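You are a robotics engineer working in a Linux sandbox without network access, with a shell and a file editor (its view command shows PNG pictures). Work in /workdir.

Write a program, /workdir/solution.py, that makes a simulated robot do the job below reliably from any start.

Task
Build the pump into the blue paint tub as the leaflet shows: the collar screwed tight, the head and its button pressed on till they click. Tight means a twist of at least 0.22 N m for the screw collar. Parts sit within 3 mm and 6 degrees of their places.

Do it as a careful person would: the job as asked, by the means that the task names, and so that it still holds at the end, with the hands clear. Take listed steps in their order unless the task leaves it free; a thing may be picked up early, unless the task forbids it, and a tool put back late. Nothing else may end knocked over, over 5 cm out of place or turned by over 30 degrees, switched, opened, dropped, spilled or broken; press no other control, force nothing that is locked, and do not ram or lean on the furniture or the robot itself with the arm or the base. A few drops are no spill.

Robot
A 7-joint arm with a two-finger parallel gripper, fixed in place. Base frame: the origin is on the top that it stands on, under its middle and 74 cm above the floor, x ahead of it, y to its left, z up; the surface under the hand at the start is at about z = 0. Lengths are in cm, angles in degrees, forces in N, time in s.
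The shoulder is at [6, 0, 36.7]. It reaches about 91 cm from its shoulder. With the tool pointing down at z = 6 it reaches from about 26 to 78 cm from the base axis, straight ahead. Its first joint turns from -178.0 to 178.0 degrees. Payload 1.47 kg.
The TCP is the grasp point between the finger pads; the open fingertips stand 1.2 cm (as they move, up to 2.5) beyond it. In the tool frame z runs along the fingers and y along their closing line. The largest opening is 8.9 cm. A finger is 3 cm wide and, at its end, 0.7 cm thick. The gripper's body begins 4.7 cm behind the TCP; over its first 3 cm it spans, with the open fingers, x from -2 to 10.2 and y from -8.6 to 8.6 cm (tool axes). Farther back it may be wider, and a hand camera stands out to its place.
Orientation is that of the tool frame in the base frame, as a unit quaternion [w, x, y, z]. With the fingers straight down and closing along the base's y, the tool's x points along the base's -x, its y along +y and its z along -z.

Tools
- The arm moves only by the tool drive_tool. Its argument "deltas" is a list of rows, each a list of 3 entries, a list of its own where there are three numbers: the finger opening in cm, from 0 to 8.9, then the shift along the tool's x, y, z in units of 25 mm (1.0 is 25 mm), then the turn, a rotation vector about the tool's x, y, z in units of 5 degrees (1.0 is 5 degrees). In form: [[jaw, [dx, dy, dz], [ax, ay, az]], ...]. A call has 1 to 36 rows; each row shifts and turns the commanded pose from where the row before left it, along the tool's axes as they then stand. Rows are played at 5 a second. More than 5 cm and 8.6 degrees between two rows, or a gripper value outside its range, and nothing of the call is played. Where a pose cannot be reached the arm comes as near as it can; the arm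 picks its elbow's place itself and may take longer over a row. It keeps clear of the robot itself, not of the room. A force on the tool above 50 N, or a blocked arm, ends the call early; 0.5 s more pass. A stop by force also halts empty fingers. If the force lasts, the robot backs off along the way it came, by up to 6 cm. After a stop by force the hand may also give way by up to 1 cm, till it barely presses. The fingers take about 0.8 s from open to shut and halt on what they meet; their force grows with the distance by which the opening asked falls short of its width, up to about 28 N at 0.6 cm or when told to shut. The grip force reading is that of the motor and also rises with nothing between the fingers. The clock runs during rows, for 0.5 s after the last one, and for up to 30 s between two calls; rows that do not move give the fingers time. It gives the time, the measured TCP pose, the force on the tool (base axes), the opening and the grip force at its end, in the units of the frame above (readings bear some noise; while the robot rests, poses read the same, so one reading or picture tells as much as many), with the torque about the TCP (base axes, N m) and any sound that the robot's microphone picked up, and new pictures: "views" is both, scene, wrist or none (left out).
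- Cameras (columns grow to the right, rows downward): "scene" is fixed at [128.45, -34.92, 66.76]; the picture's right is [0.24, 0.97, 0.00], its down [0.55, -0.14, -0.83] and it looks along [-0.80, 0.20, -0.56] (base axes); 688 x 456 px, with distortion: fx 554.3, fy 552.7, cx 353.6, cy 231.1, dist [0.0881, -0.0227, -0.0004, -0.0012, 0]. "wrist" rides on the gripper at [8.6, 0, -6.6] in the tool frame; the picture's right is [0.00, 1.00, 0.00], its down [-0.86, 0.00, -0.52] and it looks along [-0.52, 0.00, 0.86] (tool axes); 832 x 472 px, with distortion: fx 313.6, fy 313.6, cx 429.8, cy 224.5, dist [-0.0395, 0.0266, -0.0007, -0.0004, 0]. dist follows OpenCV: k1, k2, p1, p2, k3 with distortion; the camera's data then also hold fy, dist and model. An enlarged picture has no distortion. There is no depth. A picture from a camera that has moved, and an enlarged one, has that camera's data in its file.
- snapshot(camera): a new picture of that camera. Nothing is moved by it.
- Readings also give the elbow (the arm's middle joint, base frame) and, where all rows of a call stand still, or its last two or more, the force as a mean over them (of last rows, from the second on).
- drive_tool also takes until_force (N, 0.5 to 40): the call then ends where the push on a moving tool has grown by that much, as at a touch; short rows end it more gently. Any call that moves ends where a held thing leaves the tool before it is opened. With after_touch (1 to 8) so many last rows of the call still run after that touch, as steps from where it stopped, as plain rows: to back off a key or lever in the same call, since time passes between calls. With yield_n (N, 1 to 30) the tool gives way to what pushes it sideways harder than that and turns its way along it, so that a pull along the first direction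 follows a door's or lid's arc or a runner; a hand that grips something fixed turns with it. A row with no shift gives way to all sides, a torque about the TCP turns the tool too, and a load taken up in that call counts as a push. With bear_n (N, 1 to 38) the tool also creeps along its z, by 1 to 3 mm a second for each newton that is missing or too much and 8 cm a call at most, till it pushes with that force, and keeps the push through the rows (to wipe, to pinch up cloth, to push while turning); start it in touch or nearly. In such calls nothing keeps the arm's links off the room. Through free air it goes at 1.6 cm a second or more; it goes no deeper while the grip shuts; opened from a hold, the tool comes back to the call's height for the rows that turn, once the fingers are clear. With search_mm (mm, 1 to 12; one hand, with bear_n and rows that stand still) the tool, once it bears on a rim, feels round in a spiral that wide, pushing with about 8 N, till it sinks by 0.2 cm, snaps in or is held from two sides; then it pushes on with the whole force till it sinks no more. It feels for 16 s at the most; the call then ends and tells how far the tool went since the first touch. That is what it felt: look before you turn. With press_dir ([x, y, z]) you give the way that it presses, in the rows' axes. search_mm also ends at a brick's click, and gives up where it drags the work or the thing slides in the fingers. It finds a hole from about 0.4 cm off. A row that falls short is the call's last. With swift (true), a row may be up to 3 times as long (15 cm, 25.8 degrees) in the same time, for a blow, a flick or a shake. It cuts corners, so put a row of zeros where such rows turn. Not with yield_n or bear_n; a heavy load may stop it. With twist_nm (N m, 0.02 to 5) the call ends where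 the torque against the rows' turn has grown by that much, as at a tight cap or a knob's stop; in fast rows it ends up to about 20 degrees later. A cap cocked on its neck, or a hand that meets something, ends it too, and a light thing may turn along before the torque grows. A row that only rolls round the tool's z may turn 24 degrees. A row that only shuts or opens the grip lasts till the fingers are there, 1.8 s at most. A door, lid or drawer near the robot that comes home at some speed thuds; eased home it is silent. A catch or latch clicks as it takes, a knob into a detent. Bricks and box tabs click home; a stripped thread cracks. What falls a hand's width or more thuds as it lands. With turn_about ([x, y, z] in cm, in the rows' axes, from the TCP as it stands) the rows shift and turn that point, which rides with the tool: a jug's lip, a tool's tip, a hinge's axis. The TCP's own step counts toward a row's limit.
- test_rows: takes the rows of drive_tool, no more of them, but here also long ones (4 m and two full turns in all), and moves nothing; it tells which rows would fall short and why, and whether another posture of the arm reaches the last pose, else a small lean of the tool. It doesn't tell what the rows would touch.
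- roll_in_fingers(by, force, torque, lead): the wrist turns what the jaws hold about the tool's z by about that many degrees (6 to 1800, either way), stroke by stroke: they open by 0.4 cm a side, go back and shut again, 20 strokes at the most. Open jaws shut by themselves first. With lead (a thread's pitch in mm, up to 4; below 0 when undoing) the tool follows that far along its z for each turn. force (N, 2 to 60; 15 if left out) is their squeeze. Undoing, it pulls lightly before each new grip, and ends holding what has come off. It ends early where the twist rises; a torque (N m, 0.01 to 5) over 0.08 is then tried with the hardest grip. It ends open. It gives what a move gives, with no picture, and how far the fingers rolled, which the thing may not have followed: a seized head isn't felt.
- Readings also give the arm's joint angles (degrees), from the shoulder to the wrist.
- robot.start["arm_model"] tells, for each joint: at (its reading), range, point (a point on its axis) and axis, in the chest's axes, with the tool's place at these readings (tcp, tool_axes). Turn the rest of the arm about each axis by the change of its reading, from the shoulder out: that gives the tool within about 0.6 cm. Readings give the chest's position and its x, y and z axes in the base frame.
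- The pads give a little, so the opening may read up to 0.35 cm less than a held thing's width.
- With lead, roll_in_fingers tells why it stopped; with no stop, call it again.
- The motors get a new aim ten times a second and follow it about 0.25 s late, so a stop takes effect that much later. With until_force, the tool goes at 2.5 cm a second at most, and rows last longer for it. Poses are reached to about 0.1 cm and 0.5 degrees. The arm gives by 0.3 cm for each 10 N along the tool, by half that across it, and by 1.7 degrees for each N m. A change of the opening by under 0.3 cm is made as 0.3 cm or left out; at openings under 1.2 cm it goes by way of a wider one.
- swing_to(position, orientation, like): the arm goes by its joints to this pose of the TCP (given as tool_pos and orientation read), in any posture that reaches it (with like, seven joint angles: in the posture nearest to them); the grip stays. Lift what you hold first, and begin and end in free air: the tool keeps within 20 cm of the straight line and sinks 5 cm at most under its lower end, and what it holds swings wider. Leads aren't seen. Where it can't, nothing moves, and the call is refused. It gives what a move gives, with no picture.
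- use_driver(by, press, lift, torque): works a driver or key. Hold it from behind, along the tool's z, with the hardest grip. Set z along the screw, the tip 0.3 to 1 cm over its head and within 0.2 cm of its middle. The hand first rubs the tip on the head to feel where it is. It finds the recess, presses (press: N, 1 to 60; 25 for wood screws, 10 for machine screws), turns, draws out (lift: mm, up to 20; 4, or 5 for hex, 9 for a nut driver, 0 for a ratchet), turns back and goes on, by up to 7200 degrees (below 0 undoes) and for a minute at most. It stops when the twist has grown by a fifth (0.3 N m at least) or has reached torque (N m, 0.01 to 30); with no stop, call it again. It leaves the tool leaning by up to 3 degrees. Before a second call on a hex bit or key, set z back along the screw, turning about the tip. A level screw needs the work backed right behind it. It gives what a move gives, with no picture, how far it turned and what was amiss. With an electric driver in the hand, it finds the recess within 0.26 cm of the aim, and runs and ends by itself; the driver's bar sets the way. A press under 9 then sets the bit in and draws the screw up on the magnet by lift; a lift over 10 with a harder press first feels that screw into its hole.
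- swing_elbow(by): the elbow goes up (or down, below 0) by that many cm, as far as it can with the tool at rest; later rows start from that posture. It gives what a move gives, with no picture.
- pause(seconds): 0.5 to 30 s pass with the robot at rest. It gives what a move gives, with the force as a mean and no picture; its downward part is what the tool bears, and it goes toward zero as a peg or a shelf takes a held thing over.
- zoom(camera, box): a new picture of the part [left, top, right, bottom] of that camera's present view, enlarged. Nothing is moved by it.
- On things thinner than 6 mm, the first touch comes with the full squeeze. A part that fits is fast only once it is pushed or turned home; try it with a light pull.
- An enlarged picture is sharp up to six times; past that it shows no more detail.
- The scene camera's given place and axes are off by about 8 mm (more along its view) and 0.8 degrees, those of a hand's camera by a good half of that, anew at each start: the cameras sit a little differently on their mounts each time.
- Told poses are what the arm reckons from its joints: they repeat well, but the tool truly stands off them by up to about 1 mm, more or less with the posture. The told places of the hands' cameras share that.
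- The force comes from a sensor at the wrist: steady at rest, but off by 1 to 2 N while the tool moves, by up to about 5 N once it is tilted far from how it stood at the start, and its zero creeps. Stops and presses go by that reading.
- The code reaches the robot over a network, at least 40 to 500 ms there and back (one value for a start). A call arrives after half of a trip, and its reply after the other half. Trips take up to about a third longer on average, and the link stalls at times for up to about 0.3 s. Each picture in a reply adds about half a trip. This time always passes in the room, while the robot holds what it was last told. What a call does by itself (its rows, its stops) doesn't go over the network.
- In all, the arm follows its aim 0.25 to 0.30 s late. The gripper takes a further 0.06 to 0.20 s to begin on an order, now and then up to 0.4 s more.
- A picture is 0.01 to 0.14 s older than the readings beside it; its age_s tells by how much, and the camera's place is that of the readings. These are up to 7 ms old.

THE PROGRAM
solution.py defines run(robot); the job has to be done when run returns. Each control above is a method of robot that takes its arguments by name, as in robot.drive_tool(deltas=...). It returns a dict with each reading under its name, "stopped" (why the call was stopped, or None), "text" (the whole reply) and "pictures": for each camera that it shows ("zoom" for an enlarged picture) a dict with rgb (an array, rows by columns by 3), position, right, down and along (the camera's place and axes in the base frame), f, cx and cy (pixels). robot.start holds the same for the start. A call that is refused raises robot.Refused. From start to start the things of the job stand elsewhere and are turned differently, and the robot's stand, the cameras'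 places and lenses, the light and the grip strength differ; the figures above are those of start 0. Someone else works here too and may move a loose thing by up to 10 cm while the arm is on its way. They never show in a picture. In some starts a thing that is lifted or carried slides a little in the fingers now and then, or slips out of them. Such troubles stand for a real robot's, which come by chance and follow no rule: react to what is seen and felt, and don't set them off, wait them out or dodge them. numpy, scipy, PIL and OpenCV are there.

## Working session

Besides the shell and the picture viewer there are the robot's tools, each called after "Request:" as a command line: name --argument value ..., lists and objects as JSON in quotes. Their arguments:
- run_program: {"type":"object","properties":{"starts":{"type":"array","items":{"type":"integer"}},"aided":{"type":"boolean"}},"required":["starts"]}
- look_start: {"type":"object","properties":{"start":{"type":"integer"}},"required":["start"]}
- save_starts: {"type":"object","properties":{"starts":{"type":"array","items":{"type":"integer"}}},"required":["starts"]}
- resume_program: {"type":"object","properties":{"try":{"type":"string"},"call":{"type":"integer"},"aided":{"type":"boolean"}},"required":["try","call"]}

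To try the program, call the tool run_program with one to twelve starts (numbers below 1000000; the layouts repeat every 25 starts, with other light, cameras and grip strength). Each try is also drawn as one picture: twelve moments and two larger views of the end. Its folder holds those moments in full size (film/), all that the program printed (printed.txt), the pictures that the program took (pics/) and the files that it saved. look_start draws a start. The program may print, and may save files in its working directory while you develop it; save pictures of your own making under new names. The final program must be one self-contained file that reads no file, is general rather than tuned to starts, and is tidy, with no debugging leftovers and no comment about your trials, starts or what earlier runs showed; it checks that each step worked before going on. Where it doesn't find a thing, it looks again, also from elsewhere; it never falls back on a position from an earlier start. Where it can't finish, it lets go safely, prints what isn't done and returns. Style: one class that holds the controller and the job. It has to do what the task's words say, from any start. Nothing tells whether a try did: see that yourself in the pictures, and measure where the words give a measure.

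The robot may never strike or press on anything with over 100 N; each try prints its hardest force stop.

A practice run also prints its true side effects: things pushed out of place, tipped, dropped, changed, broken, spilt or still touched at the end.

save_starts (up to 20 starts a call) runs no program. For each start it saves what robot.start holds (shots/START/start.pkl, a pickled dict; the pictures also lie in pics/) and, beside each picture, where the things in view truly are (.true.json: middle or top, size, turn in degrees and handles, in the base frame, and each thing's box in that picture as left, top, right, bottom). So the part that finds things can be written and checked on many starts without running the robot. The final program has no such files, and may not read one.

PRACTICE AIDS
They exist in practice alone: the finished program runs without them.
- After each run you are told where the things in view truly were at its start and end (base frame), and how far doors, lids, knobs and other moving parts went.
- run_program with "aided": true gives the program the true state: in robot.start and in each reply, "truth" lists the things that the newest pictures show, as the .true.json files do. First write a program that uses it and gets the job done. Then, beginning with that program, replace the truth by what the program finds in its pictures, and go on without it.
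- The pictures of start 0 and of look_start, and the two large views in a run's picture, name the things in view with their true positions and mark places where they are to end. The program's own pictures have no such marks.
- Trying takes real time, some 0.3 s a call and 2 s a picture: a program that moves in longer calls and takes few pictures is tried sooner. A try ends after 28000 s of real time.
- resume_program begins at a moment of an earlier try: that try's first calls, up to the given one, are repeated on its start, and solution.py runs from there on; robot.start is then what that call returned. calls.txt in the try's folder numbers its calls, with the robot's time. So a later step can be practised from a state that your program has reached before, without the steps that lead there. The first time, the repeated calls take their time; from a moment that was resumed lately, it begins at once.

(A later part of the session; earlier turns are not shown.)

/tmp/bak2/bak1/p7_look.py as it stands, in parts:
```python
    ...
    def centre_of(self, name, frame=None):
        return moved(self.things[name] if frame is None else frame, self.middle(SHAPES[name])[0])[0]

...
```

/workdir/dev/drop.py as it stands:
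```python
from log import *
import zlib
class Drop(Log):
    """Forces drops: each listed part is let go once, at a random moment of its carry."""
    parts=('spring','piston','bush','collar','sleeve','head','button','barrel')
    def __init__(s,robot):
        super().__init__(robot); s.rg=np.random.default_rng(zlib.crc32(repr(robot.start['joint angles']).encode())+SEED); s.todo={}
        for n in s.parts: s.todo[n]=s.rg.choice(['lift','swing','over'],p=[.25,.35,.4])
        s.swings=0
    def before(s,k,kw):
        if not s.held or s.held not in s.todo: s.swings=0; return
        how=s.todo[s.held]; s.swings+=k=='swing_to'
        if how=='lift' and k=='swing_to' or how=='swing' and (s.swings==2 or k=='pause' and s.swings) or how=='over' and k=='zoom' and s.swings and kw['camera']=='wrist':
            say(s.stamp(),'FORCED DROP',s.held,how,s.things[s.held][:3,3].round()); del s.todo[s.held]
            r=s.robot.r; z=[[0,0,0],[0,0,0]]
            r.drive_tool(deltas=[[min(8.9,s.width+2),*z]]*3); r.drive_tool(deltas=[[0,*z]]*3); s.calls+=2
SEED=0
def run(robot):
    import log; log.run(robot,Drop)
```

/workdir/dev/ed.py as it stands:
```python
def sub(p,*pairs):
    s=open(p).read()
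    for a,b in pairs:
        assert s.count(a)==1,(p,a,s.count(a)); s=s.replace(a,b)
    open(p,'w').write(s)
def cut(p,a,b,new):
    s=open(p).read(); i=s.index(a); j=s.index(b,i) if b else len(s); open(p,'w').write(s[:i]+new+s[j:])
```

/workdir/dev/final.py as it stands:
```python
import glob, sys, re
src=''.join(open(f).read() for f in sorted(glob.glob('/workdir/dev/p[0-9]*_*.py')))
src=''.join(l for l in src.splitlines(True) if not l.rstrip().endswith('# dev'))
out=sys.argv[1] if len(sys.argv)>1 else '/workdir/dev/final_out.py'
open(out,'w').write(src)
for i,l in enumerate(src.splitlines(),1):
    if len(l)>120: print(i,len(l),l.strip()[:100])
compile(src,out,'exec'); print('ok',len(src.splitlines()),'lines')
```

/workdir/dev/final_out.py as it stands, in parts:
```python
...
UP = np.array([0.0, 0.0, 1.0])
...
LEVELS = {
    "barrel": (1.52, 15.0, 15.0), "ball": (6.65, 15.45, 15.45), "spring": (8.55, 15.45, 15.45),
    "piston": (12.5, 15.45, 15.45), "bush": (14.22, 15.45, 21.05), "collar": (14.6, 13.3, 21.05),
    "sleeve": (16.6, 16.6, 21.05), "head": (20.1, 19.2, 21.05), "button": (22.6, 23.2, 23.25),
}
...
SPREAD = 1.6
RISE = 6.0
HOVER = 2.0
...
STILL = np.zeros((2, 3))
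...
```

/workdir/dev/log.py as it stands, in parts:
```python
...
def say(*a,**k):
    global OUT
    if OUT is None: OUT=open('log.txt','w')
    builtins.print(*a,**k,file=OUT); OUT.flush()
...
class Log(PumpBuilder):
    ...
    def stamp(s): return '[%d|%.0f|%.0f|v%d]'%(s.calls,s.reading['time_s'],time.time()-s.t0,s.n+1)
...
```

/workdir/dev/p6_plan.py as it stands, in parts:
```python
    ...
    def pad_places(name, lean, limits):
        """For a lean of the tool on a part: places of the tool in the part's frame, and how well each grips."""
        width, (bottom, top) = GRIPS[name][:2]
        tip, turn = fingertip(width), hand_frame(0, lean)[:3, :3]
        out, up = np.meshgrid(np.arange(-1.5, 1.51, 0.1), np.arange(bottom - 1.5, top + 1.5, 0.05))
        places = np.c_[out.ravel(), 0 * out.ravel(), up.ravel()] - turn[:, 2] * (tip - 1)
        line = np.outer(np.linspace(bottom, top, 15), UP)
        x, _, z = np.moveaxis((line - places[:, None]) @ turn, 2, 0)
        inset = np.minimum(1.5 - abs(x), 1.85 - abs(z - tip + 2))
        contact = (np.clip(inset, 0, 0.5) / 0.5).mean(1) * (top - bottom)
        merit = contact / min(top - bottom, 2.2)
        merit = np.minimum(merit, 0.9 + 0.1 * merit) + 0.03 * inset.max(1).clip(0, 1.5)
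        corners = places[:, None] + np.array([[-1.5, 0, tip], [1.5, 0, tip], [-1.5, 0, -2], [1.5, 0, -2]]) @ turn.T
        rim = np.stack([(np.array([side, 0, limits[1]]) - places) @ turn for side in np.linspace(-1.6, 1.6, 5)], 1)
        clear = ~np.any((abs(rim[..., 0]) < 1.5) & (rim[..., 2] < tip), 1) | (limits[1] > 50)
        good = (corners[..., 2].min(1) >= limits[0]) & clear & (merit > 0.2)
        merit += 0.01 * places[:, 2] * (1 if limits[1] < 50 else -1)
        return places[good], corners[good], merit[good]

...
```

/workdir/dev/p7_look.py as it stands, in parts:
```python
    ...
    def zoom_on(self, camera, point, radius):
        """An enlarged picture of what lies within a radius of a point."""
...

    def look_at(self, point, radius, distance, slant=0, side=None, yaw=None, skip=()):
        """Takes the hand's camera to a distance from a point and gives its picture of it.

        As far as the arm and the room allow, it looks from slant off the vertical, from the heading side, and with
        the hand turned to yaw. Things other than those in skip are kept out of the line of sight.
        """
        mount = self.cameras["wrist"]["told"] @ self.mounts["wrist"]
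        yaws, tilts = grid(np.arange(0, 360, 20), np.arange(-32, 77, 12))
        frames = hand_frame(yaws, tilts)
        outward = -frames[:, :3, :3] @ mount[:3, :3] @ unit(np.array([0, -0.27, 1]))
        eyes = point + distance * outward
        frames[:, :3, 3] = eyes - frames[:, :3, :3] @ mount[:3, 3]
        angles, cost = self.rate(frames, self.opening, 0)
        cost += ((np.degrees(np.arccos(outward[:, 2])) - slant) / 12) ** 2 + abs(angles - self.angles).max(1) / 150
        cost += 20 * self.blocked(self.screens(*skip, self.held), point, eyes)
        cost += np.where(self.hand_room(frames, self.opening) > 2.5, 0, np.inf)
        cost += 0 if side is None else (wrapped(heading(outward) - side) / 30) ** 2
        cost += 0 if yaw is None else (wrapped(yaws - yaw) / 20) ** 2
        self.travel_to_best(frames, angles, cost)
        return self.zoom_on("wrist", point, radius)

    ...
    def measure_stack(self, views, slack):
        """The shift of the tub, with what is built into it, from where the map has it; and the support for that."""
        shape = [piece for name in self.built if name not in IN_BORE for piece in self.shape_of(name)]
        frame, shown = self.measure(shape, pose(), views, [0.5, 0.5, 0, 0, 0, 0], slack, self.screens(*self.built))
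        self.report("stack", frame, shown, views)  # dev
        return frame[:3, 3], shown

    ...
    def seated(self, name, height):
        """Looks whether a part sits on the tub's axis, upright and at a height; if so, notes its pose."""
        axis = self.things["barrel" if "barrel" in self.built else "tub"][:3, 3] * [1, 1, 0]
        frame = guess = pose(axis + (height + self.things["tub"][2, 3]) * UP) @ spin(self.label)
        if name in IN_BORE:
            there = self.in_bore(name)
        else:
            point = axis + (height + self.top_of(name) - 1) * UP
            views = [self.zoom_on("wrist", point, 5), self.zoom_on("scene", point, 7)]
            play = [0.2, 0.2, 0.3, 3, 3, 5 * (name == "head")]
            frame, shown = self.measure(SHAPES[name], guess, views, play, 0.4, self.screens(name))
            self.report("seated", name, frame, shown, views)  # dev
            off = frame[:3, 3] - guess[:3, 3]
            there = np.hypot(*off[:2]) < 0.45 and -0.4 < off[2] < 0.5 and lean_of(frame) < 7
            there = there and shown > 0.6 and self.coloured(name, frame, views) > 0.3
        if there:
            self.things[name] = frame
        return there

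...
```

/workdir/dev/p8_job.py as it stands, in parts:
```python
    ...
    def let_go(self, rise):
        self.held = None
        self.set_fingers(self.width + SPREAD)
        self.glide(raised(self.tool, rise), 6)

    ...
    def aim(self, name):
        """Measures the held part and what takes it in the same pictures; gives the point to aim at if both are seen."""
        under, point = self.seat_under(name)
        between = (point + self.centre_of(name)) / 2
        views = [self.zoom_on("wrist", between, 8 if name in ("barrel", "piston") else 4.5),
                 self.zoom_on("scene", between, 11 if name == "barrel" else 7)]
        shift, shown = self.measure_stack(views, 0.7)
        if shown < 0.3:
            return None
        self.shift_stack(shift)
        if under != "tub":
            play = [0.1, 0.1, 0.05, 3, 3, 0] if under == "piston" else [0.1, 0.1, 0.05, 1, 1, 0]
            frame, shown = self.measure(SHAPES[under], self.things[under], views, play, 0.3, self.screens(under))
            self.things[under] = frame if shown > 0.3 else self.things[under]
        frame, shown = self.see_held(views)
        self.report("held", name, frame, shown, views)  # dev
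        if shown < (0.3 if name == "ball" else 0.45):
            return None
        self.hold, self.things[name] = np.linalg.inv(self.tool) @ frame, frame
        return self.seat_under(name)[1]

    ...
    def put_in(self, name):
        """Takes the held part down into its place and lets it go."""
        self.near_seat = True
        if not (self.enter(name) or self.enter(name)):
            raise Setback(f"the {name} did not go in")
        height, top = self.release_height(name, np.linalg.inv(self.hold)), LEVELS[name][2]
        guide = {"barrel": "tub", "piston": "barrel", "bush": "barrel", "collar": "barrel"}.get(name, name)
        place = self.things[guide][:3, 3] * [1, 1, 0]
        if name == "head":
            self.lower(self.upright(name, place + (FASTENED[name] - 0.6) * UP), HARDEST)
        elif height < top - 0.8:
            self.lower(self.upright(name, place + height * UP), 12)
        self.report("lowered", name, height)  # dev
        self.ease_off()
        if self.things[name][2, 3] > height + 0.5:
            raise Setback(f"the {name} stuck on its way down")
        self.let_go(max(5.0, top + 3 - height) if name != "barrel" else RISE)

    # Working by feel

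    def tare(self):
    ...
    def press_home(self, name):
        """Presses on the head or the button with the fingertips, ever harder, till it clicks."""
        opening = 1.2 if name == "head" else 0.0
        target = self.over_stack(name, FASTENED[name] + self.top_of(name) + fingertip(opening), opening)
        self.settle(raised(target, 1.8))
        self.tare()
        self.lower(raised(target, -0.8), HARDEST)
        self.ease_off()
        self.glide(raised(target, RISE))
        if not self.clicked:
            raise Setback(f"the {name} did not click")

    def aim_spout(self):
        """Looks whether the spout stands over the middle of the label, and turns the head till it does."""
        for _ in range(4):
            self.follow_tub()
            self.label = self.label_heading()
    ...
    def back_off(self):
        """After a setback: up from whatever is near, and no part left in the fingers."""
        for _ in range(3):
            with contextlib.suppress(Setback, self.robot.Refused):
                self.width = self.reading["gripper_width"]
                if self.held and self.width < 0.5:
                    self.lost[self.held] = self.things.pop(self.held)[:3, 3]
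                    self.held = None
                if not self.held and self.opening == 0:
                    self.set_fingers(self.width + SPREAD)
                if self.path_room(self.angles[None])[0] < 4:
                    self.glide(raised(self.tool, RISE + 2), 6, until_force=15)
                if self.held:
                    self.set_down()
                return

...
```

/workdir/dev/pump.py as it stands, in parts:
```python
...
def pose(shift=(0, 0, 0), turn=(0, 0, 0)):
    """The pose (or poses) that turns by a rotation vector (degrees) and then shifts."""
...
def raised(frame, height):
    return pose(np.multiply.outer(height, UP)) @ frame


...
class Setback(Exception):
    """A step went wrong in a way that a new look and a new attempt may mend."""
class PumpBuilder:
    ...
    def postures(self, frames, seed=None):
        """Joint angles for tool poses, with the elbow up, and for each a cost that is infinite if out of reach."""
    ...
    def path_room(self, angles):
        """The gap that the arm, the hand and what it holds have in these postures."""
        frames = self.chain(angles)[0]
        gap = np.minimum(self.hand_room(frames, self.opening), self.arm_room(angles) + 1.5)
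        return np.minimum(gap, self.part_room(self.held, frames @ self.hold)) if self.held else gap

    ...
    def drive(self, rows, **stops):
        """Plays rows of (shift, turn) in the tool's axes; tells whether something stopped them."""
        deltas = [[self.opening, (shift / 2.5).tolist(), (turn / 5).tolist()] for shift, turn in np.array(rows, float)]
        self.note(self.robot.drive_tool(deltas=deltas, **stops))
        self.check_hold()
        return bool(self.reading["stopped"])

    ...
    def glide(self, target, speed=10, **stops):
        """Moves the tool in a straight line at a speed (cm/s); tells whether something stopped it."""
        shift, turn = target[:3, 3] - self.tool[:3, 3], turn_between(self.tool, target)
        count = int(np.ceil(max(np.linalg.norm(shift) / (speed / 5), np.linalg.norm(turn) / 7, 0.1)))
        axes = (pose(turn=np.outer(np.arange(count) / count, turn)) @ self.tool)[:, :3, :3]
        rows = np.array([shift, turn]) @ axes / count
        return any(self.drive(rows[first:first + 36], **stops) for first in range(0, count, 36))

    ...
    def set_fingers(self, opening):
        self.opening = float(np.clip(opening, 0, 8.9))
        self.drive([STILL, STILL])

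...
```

```bash
cd /workdir/runs; grep -h 'plan .* lean' 019*/log.txt | awk '{$NF=""; print}' | sort -k2,2 -s | awk '{printf "%s;", $0; if (NR%2==0) print ""}' | sed 's/plan //g; s/direct //g' | cut -c1-150
cat > /workdir/solution.py <<'EOF'
import numpy as np
def run(robot):
    def show(tag):
        r=robot.snapshot(camera='wrist')
        print(tag,[(t['centre'],t['tilt']) for t in r['truth'] if 'button' in t['name']], r.get('tool_pos'))
    print(robot.start['tool_pos'],robot.start['gripper_width'],robot.start['orientation'])
    show('start')
    w=robot.start['gripper_width']
    for k in range(3):
        r=robot.drive_tool(deltas=[[w,[0,0,0.2],[0,0,0]]]); show(('down',r['tool_pos']))
    r=robot.drive_tool(deltas=[[0,[0,0,0],[0,0,0]]]*2); show(('closed',r['gripper_width']))
EOF
```

```text
ball lean 0 [-0.78 0.78 2.7 ] ;ball lean 0 [-0.97 -0.26 2.65] ;
ball lean 0 [ 0.45 -0.78 2.55] ;ball lean 10 [-0.73 -0.42 2.98] ;
ball lean 0 [-0.64 -0.64 2.5 ] ;ball lean 0 [-0.97 0.26 2.65] ;
barrel REGRASP lean 100 [0. 1.66 6.39] ;barrel lean 70 [ 0. 1.09 11.36] ;
barrel lean 70 [ 0. 0.99 11.36] ;barrel lean 60 [ 0. 1.28 11.34] ;
barrel lean 100 [ 0. 1.26 10.44] ;barrel REGRASP lean 100 [0. 1.36 7.84] ;
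barrel lean 70 [ 0. 0.99 11.41] ;barrel lean 80 [ 0. 0.96 10.16] ;
bush lean 0 [-0.48 -0.13 3.28] ;bush lean 0 [-0.48 0.13 3.28] ;
bush lean 0 [-0.48 0.13 3.28] ;bush lean 10 [0.63 0.17 3.46] ;
bush lean 0 [-0.43 -0.25 3.28] ;bush lean 0 [-0.25 -0.43 3.28] ;
button lean 0 [-0.26 -0.97 3.28] ;button lean 30 [-0.06 0. 3.68] ;
button lean 0 [-0.26 0.97 3.28] ;button lean 10 [-0. -0.74 3.5 ] ;
button lean 0 [-0.71 -0.71 3.28] ;button lean 0 [-0.26 -0.97 3.28] ;
button lean 20 [-0.2 0.34 3.64] ;collar lean 30 [-0.09 -0.02 3.5 ] ;
collar lean 0 [0. 0. 3.01] ;collar lean 0 [0. 0. 3.01] ;
collar lean 0 [0. 0. 3.01] ;collar lean 0 [0. 0. 3.01] ;
collar lean 0 [0. 0. 3.01] ;head lean 10 [0.05 0.03 3.65] ;
head lean 0 [0. 0. 3.42] ;head lean 0 [0. 0. 3.42] ;
head lean 0 [0. 0. 3.42] ;head lean 10 [ 0.05 -0.03 3.65] ;
head lean 10 [0.05 0.03 3.65] ;piston lean 0 [0. 0. 6.5] ;
piston lean 10 [0.04 0.04 6.73] ;piston lean 20 [0.19 0.11 6.96] ;
piston lean 10 [0.03 0.05 6.73] ;piston lean 10 [0.04 0.04 6.73] ;
piston lean 0 [0. 0. 6.5] ;sleeve lean 0 [0. 0. 3.] ;
sleeve lean 0 [0. 0. 3.] ;sleeve lean 20 [ 0.25 -0.14 3.41] ;
sleeve lean 0 [ 0. -0. 3.] ;sleeve lean 0 [0. 0. 3.] ;
sleeve lean 0 [0. 0. 3.] ;sleeve lean 20 [0.28 0.07 3.41] ;
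spring lean 0 [0. 0. 4.11] ;spring lean 0 [0. 0. 4.11] ;
spring lean 0 [0. 0. 4.11] ;spring lean 0 [0. 0. 4.11] ;
spring lean 0 [0. 0. 4.11] ;spring lean 0 [0. 0. 4.11] ;
spring lean 0 [0. 0. 4.11] ;
```

Request:
resume_program --try "019_start42" --call 497 --aided true

```text
start 42: the program ran to its end; ended at 858 s after 9 calls; force stops 0; side effects: none; picture: runs/020_start42/film.png
truly, at the start (base frame, cm): blue paint tub middle [44.8, 8.4, 7.5], turned -89.0 degrees; pump barrel middle [23.5, 11.1, 1.5], turned -93.0 degrees; valve ball middle [38.8, 37.0, 0.7], turned 2.0 degrees; pump spring middle [53.8, 29.5, 2.0], turned 174.0 degrees; pump piston middle [24.5, 23.3, 5.1], turned 78.0 degrees; guide bush middle [45.7, 28.6, 1.0], turned 106.0 degrees; lock sleeve middle [41.9, 21.4, 1.3], turned -24.0 degrees; screw collar middle [13.9, 41.2, 1.5], turned 133.0 degrees; pump head middle [71.2, 34.4, 5.6], turned 102.0 degrees; blue button middle [32.0, 26.1, 0.9], turned -157.0 degrees; leaflet middle [51.8, 51.6, 13.3], turned 3.0 degrees; well rack middle [23.4, 27.8, 2.4], turned 3.0 degrees
truly, at the end (base frame, cm): blue paint tub middle [44.7, 8.3, 7.5], turned -93.0 degrees; lock sleeve middle [44.7, 8.3, 17.9], turned -99.0 degrees; screw collar middle [44.7, 8.3, 15.1], turned -149.0 degrees; pump head middle [41.6, 8.7, 21.5], turned -96.0 degrees; blue button middle [35.0, 31.9, 0.9], turned -153.0 degrees; well rack middle [23.4, 27.8, 2.4], turned 3.0 degrees; leaflet middle [51.8, 51.6, 13.3], turned 3.0 degrees; peg rack middle [69.8, 25.9, 2.7], turned 12.0 degrees
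[31.21, 25.42, 4.75] 4.56 [0.0, 0.924, 0.382, 0.001]
start [([35.0, 31.9, 0.9], 0)] None
('down', [31.26, 25.46, 4.3]) [([35.0, 31.9, 0.9], 0)] None
('down', [31.22, 25.33, 3.75]) [([35.0, 31.9, 0.9], 0)] None
('down', [31.23, 25.38, 3.3]) [([35.0, 31.9, 0.9], 0)] None
('closed', 0.0) [([35.0, 31.9, 0.9], 0)] None
```

```bash
cd /workdir/dev; python - <<'EOF'
from ed import *
sub('p6_plan.py',("""0.03 * inset.max(1).clip(0, 1.5)
""","""0.03 * inset.max(1).clip(0, 1.5) - 0.02 * abs(x).min(1)
"""))
sub('p7_look.py',("""    def look_at(self, point,""","""    def both_views(self, point, radius):
        return [self.zoom_on("wrist", point, radius), self.zoom_on("scene", point, radius + 2.5)]

    def look_at(self, point,"""),
("""            views = [self.zoom_on("wrist", point, 5), self.zoom_on("scene", point, 7)]
""","""            views = self.both_views(point, 5)
"""))
sub('p8_job.py',("""        between = (point + self.centre_of(name)) / 2
        views = [self.zoom_on("wrist", between, 8 if name in ("barrel", "piston") else 4.5),
                 self.zoom_on("scene", between, 11 if name == "barrel" else 7)]
""","""        views = self.both_views((point + self.centre_of(name)) / 2, {"barrel": 8.5, "piston": 7}.get(name, 4.5))
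"""),
("""        if shown < (0.3 if name == "ball" else 0.45):
""","""        if shown < {"ball": 0.15, "spring": 0.3}.get(name, 0.45):
"""),
("""            raise Setback(f"the {name} stuck on its way down")
""","""            raise Setback(f"the {name} stuck on its way down")
        shift, shown = self.measure_stack(self.both_views(place + 13 * UP, 9), 0.5)
        if shown < 0.3 or abs(shift).max() > 0.8:
            raise Setback(f"the tub is no longer under the {name}")
"""),
("""                if self.path_room(self.angles[None])[0] < 4:
                    self.glide(raised(self.tool, RISE + 2), 6, until_force=15)
""","""                if self.path_room(self.angles[None])[0] < 4:
                    depth = LEVELS[self.held][2] - self.things[self.held][2, 3] if self.held and self.near_seat else 0
                    self.glide(raised(self.tool, max(depth, RISE) + HOVER), 6, until_force=15)
"""))
EOF
python final.py; grep -n "near_seat" p*_*.py
```

```text
ok 1709 lines
p3_class.py:23:        self.near_seat = self.clicked = False
p8_job.py:35:        self.near_seat = False
p8_job.py:126:        self.near_seat = True
p8_job.py:286:                    depth = LEVELS[self.held][2] - self.things[self.held][2, 3] if self.held and self.near_seat else 0
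p8_job.py:324:        if not (self.near_seat and self.in_place(name, heights)):
p8_job.py:325:            self.near_seat = self.clicked = False
p8_job.py:359:            self.tried, self.near_seat, self.clicked = [], False, False
```

```bash
cd /workdir/dev; python - <<'EOF'
from ed import *
cut('p8_job.py',"""        if self.things[name][2, 3] > height + 0.5:
            raise Setback(f"the {name} stuck""","""        self.let_go(max(5.0""","""        if not self.clicked:
            if self.things[name][2, 3] > height + 0.5:
                raise Setback(f"the {name} stuck on its way down")
            shift, shown = self.measure_stack(self.both_views(place + 13 * UP, 9), 0.5)
            if shown < 0.3 or abs(shift).max() > 0.8:
                raise Setback(f"the tub is no longer under the {name}")
""")
sub('p8_job.py',("""                if not self.held and self.opening == 0:
                    self.set_fingers(self.width + SPREAD)
""","""                if self.opening == 0 and (self.clicked or not self.held):
                    self.held = None
                    self.set_fingers(self.width + SPREAD)
"""))
open('drop.py','w').write('''from log import *
import zlib
class Drop(Log):
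    """Forces low drops: each listed part is let go once, after the lift, some of them tilted."""
    parts=('ball','spring','piston','bush','collar','sleeve','head','button','barrel')
    def __init__(s,robot):
        super().__init__(robot); s.rg=np.random.default_rng(zlib.crc32(repr(robot.start['joint angles']).encode())+SEED); s.todo=set(s.parts)
    def pick(s,n,*a):
        super().pick(n,*a)
        if n not in s.todo: return
        s.todo.remove(n); tilt=s.rg.choice([0,0,25,45])*s.rg.choice([-1,1]); up=s.rg.uniform(0,3)
        for t in (tilt,-tilt,tilt/2,0):
            T=raised(s.tool,up)@pose(turn=(0,t,0)); ang,c=s.postures(T[None],s.angles)
            if np.isfinite(c[0]) and s.path_room(ang)[0]>1: s.glide(T); break
        say(s.stamp(),'FORCED DROP',n,t,s.things[n][:3,3].round())
        z=[[0,0,0],[0,0,0]]
        s.robot.drive_tool(deltas=[[min(8.9,s.width+2),*z]]*3); s.robot.drive_tool(deltas=[[0,*z]]*3)
        s.drive([STILL])
SEED=0
def run(robot):
    import log; log.run(robot,Drop)
''')
EOF
python final.py; echo "import sys; sys.path.insert(0,'/workdir/dev'); from drop import run" > ../solution.py; OMP_NUM_THREADS=1 timeout 300 python t25.py 4 8
```

```text
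ok 1711 lines
4
5
6
7
```

Request:
run_program --starts '[29,31,33,36,37,39]' --aided true

```text
start 29: the program ran to its end; ended at 555 s after 524 calls; force stops 0; side effects: pp bush is still touched; picture: runs/021_start29/film.png
truly, at the start (base frame, cm): blue paint tub middle [42.3, 31.6, 7.5], turned -7.0 degrees; pump barrel middle [29.7, 32.1, 1.5], turned -178.0 degrees; valve ball middle [12.5, 30.1, 0.7], turned 166.0 degrees; pump spring middle [53.2, 21.8, 2.0], turned 41.0 degrees; pump piston middle [29.5, 15.4, 4.3], turned -104.0 degrees; guide bush middle [43.7, 19.8, 1.0], turned -93.0 degrees; lock sleeve middle [76.1, 23.4, 1.3], turned 138.0 degrees; screw collar middle [10.6, 36.0, 1.5], turned -159.0 degrees; pump head middle [70.1, 34.2, 5.6], turned 93.0 degrees; blue button middle [33.0, 43.0, 0.9], turned -143.0 degrees; well rack middle [23.0, 31.0, 2.4], turned 0.0 degrees; leaflet middle [43.0, 57.7, 13.3], turned 0.0 degrees
truly, at the end (base frame, cm): blue paint tub middle [42.3, 31.6, 7.5], turned -7.0 degrees; pump barrel middle [42.3, 31.7, 8.5], turned -68.0 degrees; pump piston middle [42.3, 31.8, 16.8], turned 167.0 degrees; guide bush middle [36.6, 13.2, 7.0], turned -29.0 degrees; lock sleeve middle [76.1, 23.4, 1.3], turned 138.0 degrees; screw collar middle [10.6, 36.0, 1.5], turned -159.0 degrees; pump head middle [70.1, 34.2, 5.6], turned 93.0 degrees; blue button middle [33.0, 43.0, 0.9], turned -143.0 degrees; well rack middle [23.0, 31.0, 2.4], turned 0.0 degrees; peg rack middle [67.3, 26.0, 2.7], turned 3.0 degrees; leaflet middle [43.0, 57.7, 13.3], turned 0.0 degrees
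[62|116|182|v6] setback: the barrel slipped in the fingers or out of them
[131|203|278|v16] setback: the ball slipped in the fingers or out of them
[202|289|371|v26] setback: the spring slipped in the fingers or out of them
[282|392|489|v38] setback: the piston slipped in the fingers or out of them
[342|461|569|v48] setback: the bush is not between the fingers as it should be
[368|498|598|v52] setback: the bush slipped in the fingers or out of them
[388|531|637|v57] setback: no clear way for the arm
[390|531|653|v62] setback: no clear way for the arm
[392|531|669|v67] setback: no clear way for the arm
[394|531|682|v72] setback: no clear way for the arm
[396|531|695|v77] setback: no clear way for the arm
[396|531|707|v80] ['the bush is not built in', 'the collar is not built in', 'the sleeve is not built in', 'the head is not built in', 'the button is not built in']

start 31: the program ran to its end; ended at 1185 s after 837 calls; force stops 0; side effects: none; picture: runs/021_start31/film.png
truly, at the start (base frame, cm): blue paint tub middle [53.6, 15.9, 7.5], turned 153.0 degrees; pump barrel middle [46.9, 40.1, 1.5], turned 69.0 degrees; valve ball middle [38.7, 3.0, 0.7], turned -45.0 degrees; pump spring middle [57.2, 32.9, 2.0], turned -49.0 degrees; pump piston middle [21.5, 39.8, 4.3], turned -50.0 degrees; guide bush middle [39.7, 31.2, 1.0], turned -39.0 degrees; lock sleeve middle [65.4, 2.7, 1.3], turned 118.0 degrees; screw collar middle [9.8, 24.4, 1.5], turned -160.0 degrees; pump head middle [78.3, 37.5, 5.6], turned 71.0 degrees; blue button middle [35.7, 14.7, 0.9], turned 94.0 degrees; well rack middle [28.0, 31.0, 2.4], turned 0.0 degrees
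truly, at the end (base frame, cm): blue paint tub middle [53.5, 16.0, 7.5], turned 149.0 degrees; pump piston middle [53.4, 15.9, 16.8], turned 148.0 degrees; lock sleeve middle [53.4, 16.0, 17.9], turned 20.0 degrees; screw collar middle [53.5, 16.0, 15.1], turned 69.0 degrees; pump head middle [85.1, 60.9, 1.3], turned 94.0 degrees; blue button middle [35.7, 14.7, 0.9], turned 94.0 degrees; peg rack middle [72.6, 30.9, 2.7], turned -19.0 degrees; leaflet middle [44.6, 57.3, 13.3], turned 0.0 degrees
[59|106|188|v6] setback: the barrel slipped in the fingers or out of them
[131|196|292|v16] setback: the ball slipped in the fingers or out of them
[202|285|392|v26] setback: the spring slipped in the fingers or out of them
[275|380|507|v36] setback: the piston slipped in the fingers or out of them
[283|388|520|v41] setback: the piston can't be gripped where it lies
[380|520|660|v54] setback: the bush slipped in the fingers or out of them
[434|600|735|v61] setback: the bush is not between the fingers as it should be
[506|690|832|v71] setback: the collar slipped in the fingers or out of them
[636|927|1178|v82] setback: the sleeve slipped in the fingers or out of them
[712|1019|1283|v92] setback: the head slipped in the fingers or out of them
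[747|1063|1332|v96] setback: the head can't be gripped where it lies
[764|1086|1358|v100] setback: the head can't be gripped where it lies
[782|1112|1386|v104] setback: the head can't be gripped where it lies
[801|1136|1414|v108] setback: the head can't be gripped where it lies
[818|1159|1439|v112] setback: the head can't be gripped where it lies
[837|1185|1464|v116] setback: the head can't be gripped where it lies
[837|1185|1464|v116] ['the head is not built in', 'the button is not built in']

start 33: the program ran to its end; ended at 1186 s after 819 calls; force stops 0; side effects: none; picture: runs/021_start33/film.png
truly, at the start (base frame, cm): blue paint tub middle [57.1, -16.8, 7.5], turned 38.0 degrees; pump barrel middle [37.3, -5.3, 2.3], turned -10.0 degrees; valve ball middle [27.6, 3.1, 0.7], turned -41.0 degrees; pump spring middle [70.3, -25.2, 2.8], turned 26.0 degrees; pump piston middle [35.0, 16.6, 4.3], turned 88.0 degrees; guide bush middle [73.2, -36.5, 1.0], turned -25.0 degrees; lock sleeve middle [61.1, -5.1, 1.3], turned 73.0 degrees; screw collar middle [40.9, -14.7, 1.5], turned -37.0 degrees; pump head middle [76.2, -23.2, 5.6], turned 47.0 degrees; blue button middle [54.2, -0.6, 0.9], turned 57.0 degrees; peg rack middle [68.4, -26.8, 2.7], turned -43.0 degrees
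truly, at the end (base frame, cm): blue paint tub middle [57.0, -16.8, 7.5], turned 33.0 degrees; pump piston middle [56.9, -16.7, 16.8], turned -57.0 degrees; lock sleeve middle [56.9, -16.6, 17.9], turned -141.0 degrees; screw collar middle [57.0, -16.8, 15.1], turned -169.0 degrees; pump head middle [86.2, -43.9, 1.8], turned 14.0 degrees; peg rack middle [68.2, -26.7, 2.7], turned -44.0 degrees; leaflet middle [75.5, 4.7, 13.3], turned -43.0 degrees
[57|100|157|v6] setback: the barrel slipped in the fingers or out of them
[122|187|265|v16] setback: the ball slipped in the fingers or out of them
[192|273|358|v26] setback: the spring slipped in the fingers or out of them
[211|303|391|v30] setback: the fingers met something beside the spring
[230|335|430|v34] setback: the fingers met something beside the spring
[303|432|548|v44] setback: the piston slipped in the fingers or out of them
[381|525|669|v55] setback: the bush slipped in the fingers or out of them
[482|656|812|v69] setback: the collar slipped in the fingers or out of them
[611|891|1146|v80] setback: the sleeve slipped in the fingers or out of them
[692|994|1270|v90] setback: the head slipped in the fingers or out of them
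[726|1041|1325|v93] setback: the head can't be gripped where it lies
[743|1069|1355|v96] setback: the head can't be gripped where it lies
[768|1106|1395|v99] setback: the head can't be gripped where it lies
[785|1133|1425|v102] setback: the head can't be gripped where it lies
[802|1160|1454|v105] setback: the head can't be gripped where it lies
[819|1186|1476|v108] setback: the head can't be gripped where it lies
[819|1186|1476|v108] ['the head is not built in', 'the button is not built in']

start 36: the program ran to its end; ended at 236 s after 136 calls; force stops 0; side effects: none; picture: runs/021_start36/film.png
truly, at the start (base frame, cm): blue paint tub middle [62.2, -8.8, 7.5], turned 44.0 degrees; pump barrel middle [28.0, 6.3, 1.5], turned -27.0 degrees; valve ball middle [47.0, 27.7, 0.7], turned 27.0 degrees; pump spring middle [56.8, -23.6, 2.0], turned -52.0 degrees; pump piston middle [32.4, -13.6, 4.3], turned -92.0 degrees; guide bush middle [72.7, -40.2, 1.0], turned -64.0 degrees; lock sleeve middle [47.5, -9.9, 1.3], turned -15.0 degrees; screw collar middle [45.5, 1.5, 1.5], turned 54.0 degrees; pump head middle [76.3, -25.2, 5.6], turned 34.0 degrees; blue button middle [42.1, 21.7, 0.9], turned -35.0 degrees; well rack middle [38.2, 5.7, 2.4], turned -45.0 degrees; leaflet middle [70.1, 10.9, 13.3], turned -45.0 degrees; peg rack middle [67.8, -27.0, 2.7], turned -56.0 degrees
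truly, at the end (base frame, cm): blue paint tub middle [62.2, -8.8, 7.5], turned 44.0 degrees; pump barrel middle [26.5, 3.5, 1.5], turned -28.0 degrees; pump spring middle [56.8, -23.6, 2.0], turned -52.0 degrees; pump piston middle [32.4, -13.6, 4.3], turned -92.0 degrees; guide bush middle [72.7, -40.2, 1.0], turned -64.0 degrees; lock sleeve middle [47.5, -9.9, 1.3], turned -15.0 degrees; screw collar middle [45.5, 1.5, 1.5], turned 54.0 degrees; pump head middle [76.3, -25.2, 5.6], turned 34.0 degrees; blue button middle [42.1, 21.7, 0.9], turned -35.0 degrees; well rack middle [38.2, 5.7, 2.4], turned -45.0 degrees; leaflet middle [70.1, 10.9, 13.3], turned -45.0 degrees
[57|107|179|v6] setback: the barrel slipped in the fingers or out of them
[75|134|211|v10] setback: no clear way for the arm
[86|154|232|v14] setback: no clear way for the arm
[97|175|254|v18] setback: no clear way for the arm
[108|195|274|v22] setback: no clear way for the arm
[119|215|295|v26] setback: no clear way for the arm
[130|236|317|v30] setback: no clear way for the arm
[130|236|317|v30] ['the barrel is not built in', 'the ball is not built in', 'the spring is not built in', 'the piston is not built in', 'the bush is not built in', 'the collar is not built in', 'the sleeve is not built in', 'the head is not built in', 'the button is not built in']

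start 37: the program ran to its end; ended at 1973 s after 1237 calls; force stops 0; side effects: pp head on the floor; picture: runs/021_start37/film.png
truly, at the start (base frame, cm): blue paint tub middle [57.8, -6.6, 7.5], turned 137.0 degrees; pump barrel middle [36.4, -8.9, 1.5], turned -21.0 degrees; valve ball middle [27.0, 4.5, 0.7], turned 54.0 degrees; pump spring middle [40.5, -34.3, 2.0], turned -152.0 degrees; pump piston middle [46.1, 0.5, 4.3], turned -133.0 degrees; guide bush middle [78.9, -28.0, 1.0], turned 165.0 degrees; lock sleeve middle [82.4, -21.4, 1.3], turned -22.0 degrees; screw collar middle [45.2, -16.4, 1.5], turned -127.0 degrees; pump head middle [73.4, -15.7, 5.6], turned 49.0 degrees; blue button middle [24.3, -4.9, 0.9], turned 30.0 degrees; well rack middle [38.2, 5.7, 2.4], turned -45.0 degrees
truly, at the end (base frame, cm): blue paint tub middle [57.8, -6.7, 7.5], turned 134.0 degrees; pump piston middle [57.9, -6.6, 16.8], turned -38.0 degrees; lock sleeve middle [57.9, -6.7, 17.9], turned 126.0 degrees; screw collar middle [57.8, -6.7, 15.1], turned -43.0 degrees; blue button middle [24.3, -4.9, 0.9], turned 30.0 degrees
[57|110|172|v6] setback: the barrel slipped in the fingers or out of them
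[127|207|282|v16] setback: the ball slipped in the fingers or out of them
[202|315|395|v26] setback: the spring slipped in the fingers or out of them
[255|393|502|v31] setback: the spring stuck on its way down
[337|511|632|v41] setback: the piston slipped in the fingers or out of them
[413|615|732|v51] setback: the bush slipped in the fingers or out of them
[471|693|821|v62] setback: the collar is no longer where it was
[497|733|849|v66] setback: the collar slipped in the fingers or out of them
[618|974|1179|v77] setback: the sleeve slipped in the fingers or out of them
[699|1084|1305|v87] setback: the head slipped in the fingers or out of them
[847|1338|1571|v95] setback: the head was not found
[921|1457|1673|v96] setback: the head was not found
[998|1585|1791|v97] setback: the head was not found
[1075|1714|1907|v98] setback: the head was not found
[1149|1840|2022|v99] setback: the head was not found
[1226|1973|2147|v100] setback: the head was not found
[1226|1973|2147|v100] ['the head is not built in', 'the button is not built in']

start 39: the program ran to its end; ended at 1175 s after 850 calls; force stops 0; side effects: none; picture: runs/021_start39/film.png
truly, at the start (base frame, cm): blue paint tub middle [37.8, 16.4, 7.5], turned 61.0 degrees; pump barrel middle [55.0, 25.1, 1.5], turned -149.0 degrees; valve ball middle [30.3, 30.3, 0.7], turned 177.0 degrees; pump spring middle [73.3, 17.5, 2.0], turned 169.0 degrees; pump piston middle [50.4, 11.3, 4.3], turned 90.0 degrees; guide bush middle [44.7, 32.9, 1.0], turned 26.0 degrees; lock sleeve middle [43.3, 2.7, 1.3], turned -13.0 degrees; screw collar middle [13.1, 31.8, 1.5], turned -58.0 degrees; pump head middle [69.6, 26.7, 5.6], turned 85.0 degrees; blue button middle [38.8, 30.6, 0.9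], turned 18.0 degrees; leaflet middle [43.0, 47.7, 13.3], turned 0.0 degrees; well rack middle [23.0, 21.0, 2.4], turned 0.0 degrees; peg rack middle [65.8, 19.0, 2.7], turned -5.0 degrees
truly, at the end (base frame, cm): blue paint tub middle [37.7, 16.3, 7.5], turned 57.0 degrees; pump piston middle [37.6, 16.4, 16.8], turned 96.0 degrees; lock sleeve middle [37.5, 16.4, 17.9], turned 55.0 degrees; screw collar middle [37.7, 16.3, 15.1], turned -23.0 degrees; pump head middle [50.9, -9.8, 1.3], turned -29.0 degrees; blue button middle [38.8, 30.6, 0.9], turned 18.0 degrees; peg rack middle [65.7, 18.1, 2.7], turned -5.0 degrees
[63|115|180|v6] setback: the barrel slipped in the fingers or out of them
[143|209|285|v17] setback: the ball slipped in the fingers or out of them
[212|294|376|v27] setback: the spring slipped in the fingers or out of them
[224|314|403|v32] setback: the spring is no longer where it was
[235|333|428|v37] setback: the spring is no longer where it was
[278|390|504|v42] setback: the spring stuck on its way down
[354|490|615|v52] setback: the piston slipped in the fingers or out of them
[429|574|704|v63] setback: the bush slipped in the fingers or out of them
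[529|706|848|v76] setback: the collar slipped in the fingers or out of them
[654|927|1149|v87] setback: the sleeve slipped in the fingers or out of them
[726|1014|1245|v97] setback: the head slipped in the fingers or out of them
[773|1081|1320|v103] setback: the head can't be gripped where it lies
[787|1100|1342|v106] setback: the head can't be gripped where it lies
[802|1119|1364|v109] setback: the head can't be gripped where it lies
[817|1138|1385|v112] setback: the head can't be gripped where it lies
[832|1156|1407|v115] setback: the head can't be gripped where it lies
[847|1175|1429|v118] setback: the head can't be gripped where it lies
[847|1175|1429|v118] ['the head is not built in', 'the button is not built in']
```

```bash
cd /workdir/runs; sed -n '/== bush/,$p' 021_start29/log.txt | cut -c1-230 | head -50; echo ======; sed -n '1,40p' 021_start36/log.txt | cut -c1-230
```

```text
[324|438|547|v44] == bush
   stack ['scene'] [-0.07 -0.  ] 0.55 err [-0.08  0.28  0.  ] 
[331|446|556|v45] locate bush 1.38 ['0.94@0', '0.31@47', '0.28@49'] [43.68 19.95  0.07] err [-0.02  0.15  0.07] lean 0/0
   plan bush direct  lean 10 [-0.46  0.46  3.46] 0.4s
[335|452|561|v47] pick bush sup 0.97 d 0.05 err [-0.01  0.11  0.05] lean 0/0 tool lean 10
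[342|461|569|v48] !! setback: the bush is not between the fingers as it should be
[344|466|573|v48] == bush
   stack ['scene'] [-0.07  0.01] 0.57 err [-0.08  0.29  0.  ] 
[352|475|583|v49] locate bush 1.31 ['0.95@0', '0.34@49', '0.31@51'] [39.51 15.19  0.03] err [0.01 0.19 0.03] lean 0/0
   plan bush direct  lean 0 [0.   0.   3.28] 0.4s
[356|481|587|v51] pick bush sup 0.92 d 0.05 err [0.05 0.17 0.04] lean 0/0 tool lean 0
[365|493|595|v52] FORCED DROP bush 45 [42. 16.  9.]
[368|498|598|v52] !! setback: the bush slipped in the fingers or out of them
[369|499|599|v52] == bush
   stack ['scene'] [-0.07  0.  ] 0.56 err [-0.08  0.28  0.  ] 
[378|510|612|v53] locate bush 1.26 ['0.71@180', '0.37@0', '0.32@54'] [36.58 13.24  2.08] err [-0.02  0.14  0.08] lean 180/180
   plan bush direct  NONE 0.0s
   plan bush REGRASP  lean 120 [ 1.1   0.29 -0.61] 2.9s
[382|521|623|v55] pick bush sup 0.91 d 0.12 err [-0.04  0.26  0.09] lean 180/180 tool lean 60
   REFUSED swing_to it found no way there; nothing moved [   3.   46.    6.  104.   17.   87. -166.] [ 1. 51. -0. 81.  1. 83.  1.] [55.  2.  9.]
   REFUSED swing_to it found no way there; nothing moved [   3.   46.    6.  104.   17.   87. -166.] [  2.  35.  -0. 111.   1.  69.   1.] [45.  2.  9.]
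   REFUSED swing_to it found no way there; nothing moved [   3.   46.    6.  104.   17.   87. -166.] [ 7. 43. -0. 96.  4. 75.  4.] [50.  7.  9.]
   REFUSED swing_to it found no way there; nothing moved [   3.   46.    6.  104.   17.   87. -166.] [ 14.  42.   0.  98. -10.  74. -11.] [50.  7.  9.]
   REFUSED swing_to it found no way there; nothing moved [   3.   46.    6.  104.   17.   87. -166.] [  8.  49.   0.  86. -13.  78. -16.] [55.  2.  9.]
   REFUSED swing_to it found no way there; nothing moved [   3.   46.    6.  104.   17.   87. -166.] [  9.  33.   0. 114. -13.  66. -12.] [45.  2.  9.]
   REFUSED swing_to it found no way there; nothing moved [   3.   46.    6.  104.   17.   87. -166.] [-5. 48. -0. 88. 14. 77. 18.] [55.  1.  9.]
   REFUSED swing_to it found no way there; nothing moved [   3.   46.    6.  104.   17.   87. -166.] [ -6.  33.  -0. 115.  15.  65.  14.] [45.  1.  9.]
[388|531|637|v56] NOWAY finite 732 from [   3.   46.    6.  104.   17.   87. -166.] set_down
[388|531|637|v57] !! setback: no clear way for the arm
   REFUSED swing_to it found no way there; nothing moved [   3.   46.    6.  104.   17.   87. -166.] [ 1. 51. -0. 81.  1. 83.  1.] [55.  2.  9.]
   REFUSED swing_to it found no way there; nothing moved [   3.   46.    6.  104.   17.   87. -166.] [  2.  35.  -0. 111.   1.  69.   1.] [45.  2.  9.]
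   REFUSED swing_to it found no way there; nothing moved [   3.   46.    6.  104.   17.   87. -166.] [ 7. 43. -0. 96.  4. 75.  4.] [50.  7.  9.]
   REFUSED swing_to it found no way there; nothing moved [   3.   46.    6.  104.   17.   87. -166.] [ 14.  42.   0.  98. -10.  74. -11.] [50.  7.  9.]
   REFUSED swing_to it found no way there; nothing moved [   3.   46.    6.  104.   17.   87. -166.] [  8.  49.   0.  86. -13.  78. -16.] [55.  2.  9.]
   REFUSED swing_to it found no way there; nothing moved [   3.   46.    6.  104.   17.   87. -166.] [  9.  33.   0. 114. -13.  66. -12.] [45.  2.  9.]
   REFUSED swing_to it found no way there; nothing moved [   3.   46.    6.  104.   17.   87. -166.] [-5. 48. -0. 88. 14. 77. 18.] [55.  1.  9.]
   REFUSED swing_to it found no way there; nothing moved [   3.   46.    6.  104.   17.   87. -166.] [ -6.  33.  -0. 115.  15.  65.  14.] [45.  1.  9.]
[388|531|642|v57] NOWAY finite 732 from [   3.   46.    6.  104.   17.   87. -166.] set_down
   REFUSED swing_to it found no way there; nothing moved [   3.   46.    6.  104.   17.   87. -166.] [ 1. 51. -0. 81.  1. 83.  1.] [55.  2.  9.]
   REFUSED swing_to it found no way there; nothing moved [   3.   46.    6.  104.   17.   87. -166.] [  2.  35.  -0. 111.   1.  69.   1.] [45.  2.  9.]
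   REFUSED swing_to it found no way there; nothing moved [   3.   46.    6.  104.   17.   87. -166.] [ 7. 43. -0. 96.  4. 75.  4.] [50.  7.  9.]
   REFUSED swing_to it found no way there; nothing moved [   3.   46.    6.  104.   17.   87. -166.] [ 14.  42.   0.  98. -10.  74. -11.] [50.  7.  9.]
   REFUSED swing_to it found no way there; nothing moved [   3.   46.    6.  104.   17.   87. -166.] [  8.  49.   0.  86. -13.  78. -16.] [55.  2.  9.]
   REFUSED swing_to it found no way there; nothing moved [   3.   46.    6.  104.   17.   87. -166.] [  9.  33.   0. 114. -13.  66. -12.] [45.  2.  9.]
   REFUSED swing_to it found no way there; nothing moved [   3.   46.    6.  104.   17.   87. -166.] [-5. 48. -0. 88. 14. 77. 18.] [55.  1.  9.]
   REFUSED swing_to it found no way there; nothing moved [   3.   46.    6.  104.   17.   87. -166.] [ -6.  33.  -0. 115.  15.  65.  14.] [45.  1.  9.]
[388|531|646|v58] NOWAY finite 732 from [   3.   46.    6.  104.   17.   87. -166.] set_down
   REFUSED swing_to it found no way there; nothing moved [   3.   46.    6.  104.   17.   87. -166.] [ 1. 51. -0. 81.  1. 83.  1.] [55.  2.  9.]
   REFUSED swing_to it found no way there; nothing moved [   3.   46.    6.  104.   17.   87. -166.] [  2.  35.  -0. 111.   1.  69.   1.] [45.  2.  9.]
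   REFUSED swing_to it found no way there; nothing moved [   3.   46.    6.  104.   17.   87. -166.] [ 7. 43. -0. 96.  4. 75.  4.] [50.  7.  9.]
======
[17|19|18|v1] tuned [0.97 0.79 0.89 0.85 0.95]
[34|41|117|v1] survey 5 views; mounts [-0.09 -0.36 -0.39 -0.   -0.48  0.42] [ 0.01  0.34  0.83  0.26 -0.09  0.1 ]
    tub err [-0.04 -0.02 -0.01] lean 0/0
[34|41|117|v2] == barrel
   stack ['scene'] [0.   0.01] 0.83 err [-0.04 -0.01 -0.01] 
[41|81|152|v3] locate barrel 1.31 ['0.85@84', '0.33@86'] [31.25 12.32  0.7 ] err [-0.   -0.09 -0.1 ] lean 84/85
   plan barrel direct  lean 100 [0.   1.26 9.89] 0.4s
[45|89|161|v5] pick barrel sup 0.94 d 0.11 err [ 0.03 -0.02 -0.02] lean 84/85 tool lean 16
[54|102|175|v6] FORCED DROP barrel 45 [29.  9.  1.]
   heard thud drive_tool
[57|107|179|v6] !! setback: the barrel slipped in the fingers or out of them
[58|108|180|v6] == barrel
   stack ['scene'] [0.   0.01] 0.83 err [-0.04 -0.01 -0.01] 
[71|124|202|v7] locate barrel 1.16 ['0.83@84', '0.83@84'] [29.82  9.51  0.77] err [-0.01 -0.05 -0.03] lean 84/85
   plan barrel direct  lean 80 [ 0.    1.66 11.76] 0.6s
   REFUSED swing_to it found no way there; nothing moved [-49.  29.  60. 159.  62. -28. -97.] [ -78.   67.   95.  160.   93.  -88. -159.] [31. -9. 18.]
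[75|134|211|v9] NOWAY finite 1 from [-49.  29.  60. 159.  62. -28. -97.] travel
[75|134|211|v10] !! setback: no clear way for the arm
[76|137|214|v10] == barrel
   stack ['scene'] [0.   0.01] 0.83 err [-0.04 -0.01 -0.01] 
[83|148|227|v11] locate barrel 1.27 ['0.81@84', '0.31@87'] [29.78  9.5   0.59] err [-0.01 -0.07 -0.12] lean 84/85
   plan barrel direct  lean 80 [ 0.    1.66 11.76] 0.5s
   REFUSED swing_to it found no way there; nothing moved [ -7.   4.  31. 158.  33.  27.  -2.] [-48.  44.  76. 163.  72. -30.  12.] [32. 13.  7.]
[86|154|232|v13] NOWAY finite 1 from [ -7.   4.  31. 158.  33.  27.  -2.] travel
[86|154|232|v14] !! setback: no clear way for the arm
[86|154|232|v14] == barrel
   stack ['scene'] [0.   0.01] 0.83 err [-0.04 -0.01 -0.01] 
[93|166|246|v15] locate barrel 1.27 ['0.86@84', '0.85@84'] [29.79  9.5   0.64] err [-0.01 -0.07 -0.12] lean 84/85
   plan barrel direct  lean 80 [ 0.    1.66 11.76] 0.5s
   REFUSED swing_to it found no way there; nothing moved [ -43.   24.   60.  159.   54.  -23. -105.] [ -78.   67.   94.  160.   93.  -88. -159.] [31. -9. 18.]
[97|175|254|v17] NOWAY finite 1 from [ -43.   24.   60.  159.   54.  -23. -105.] travel
[97|175|254|v18] !! setback: no clear way for the arm
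[98|179|256|v18] == barrel
   stack ['scene'] [0.   0.01] 0.82 err [-0.04 -0.01 -0.01] 
[105|189|269|v19] locate barrel 1.29 ['0.83@84'] [29.79  9.49  0.61] err [-0.01 -0.08 -0.12] lean 84/85
   plan barrel direct  lean 80 [ 0.    1.66 11.76] 0.6s
   REFUSED swing_to it found no way there; nothing moved [ -6.   3.  30. 158.  33.  26.  -2.] [-48.  44.  76. 163.  72. -30.  12.] [32. 13.  7.]
[108|195|274|v21] NOWAY finite 1 from [ -6.   3.  30. 158.  33.  26.  -2.] travel
[108|195|274|v22] !! setback: no clear way for the arm
[108|195|274|v22] == barrel
```

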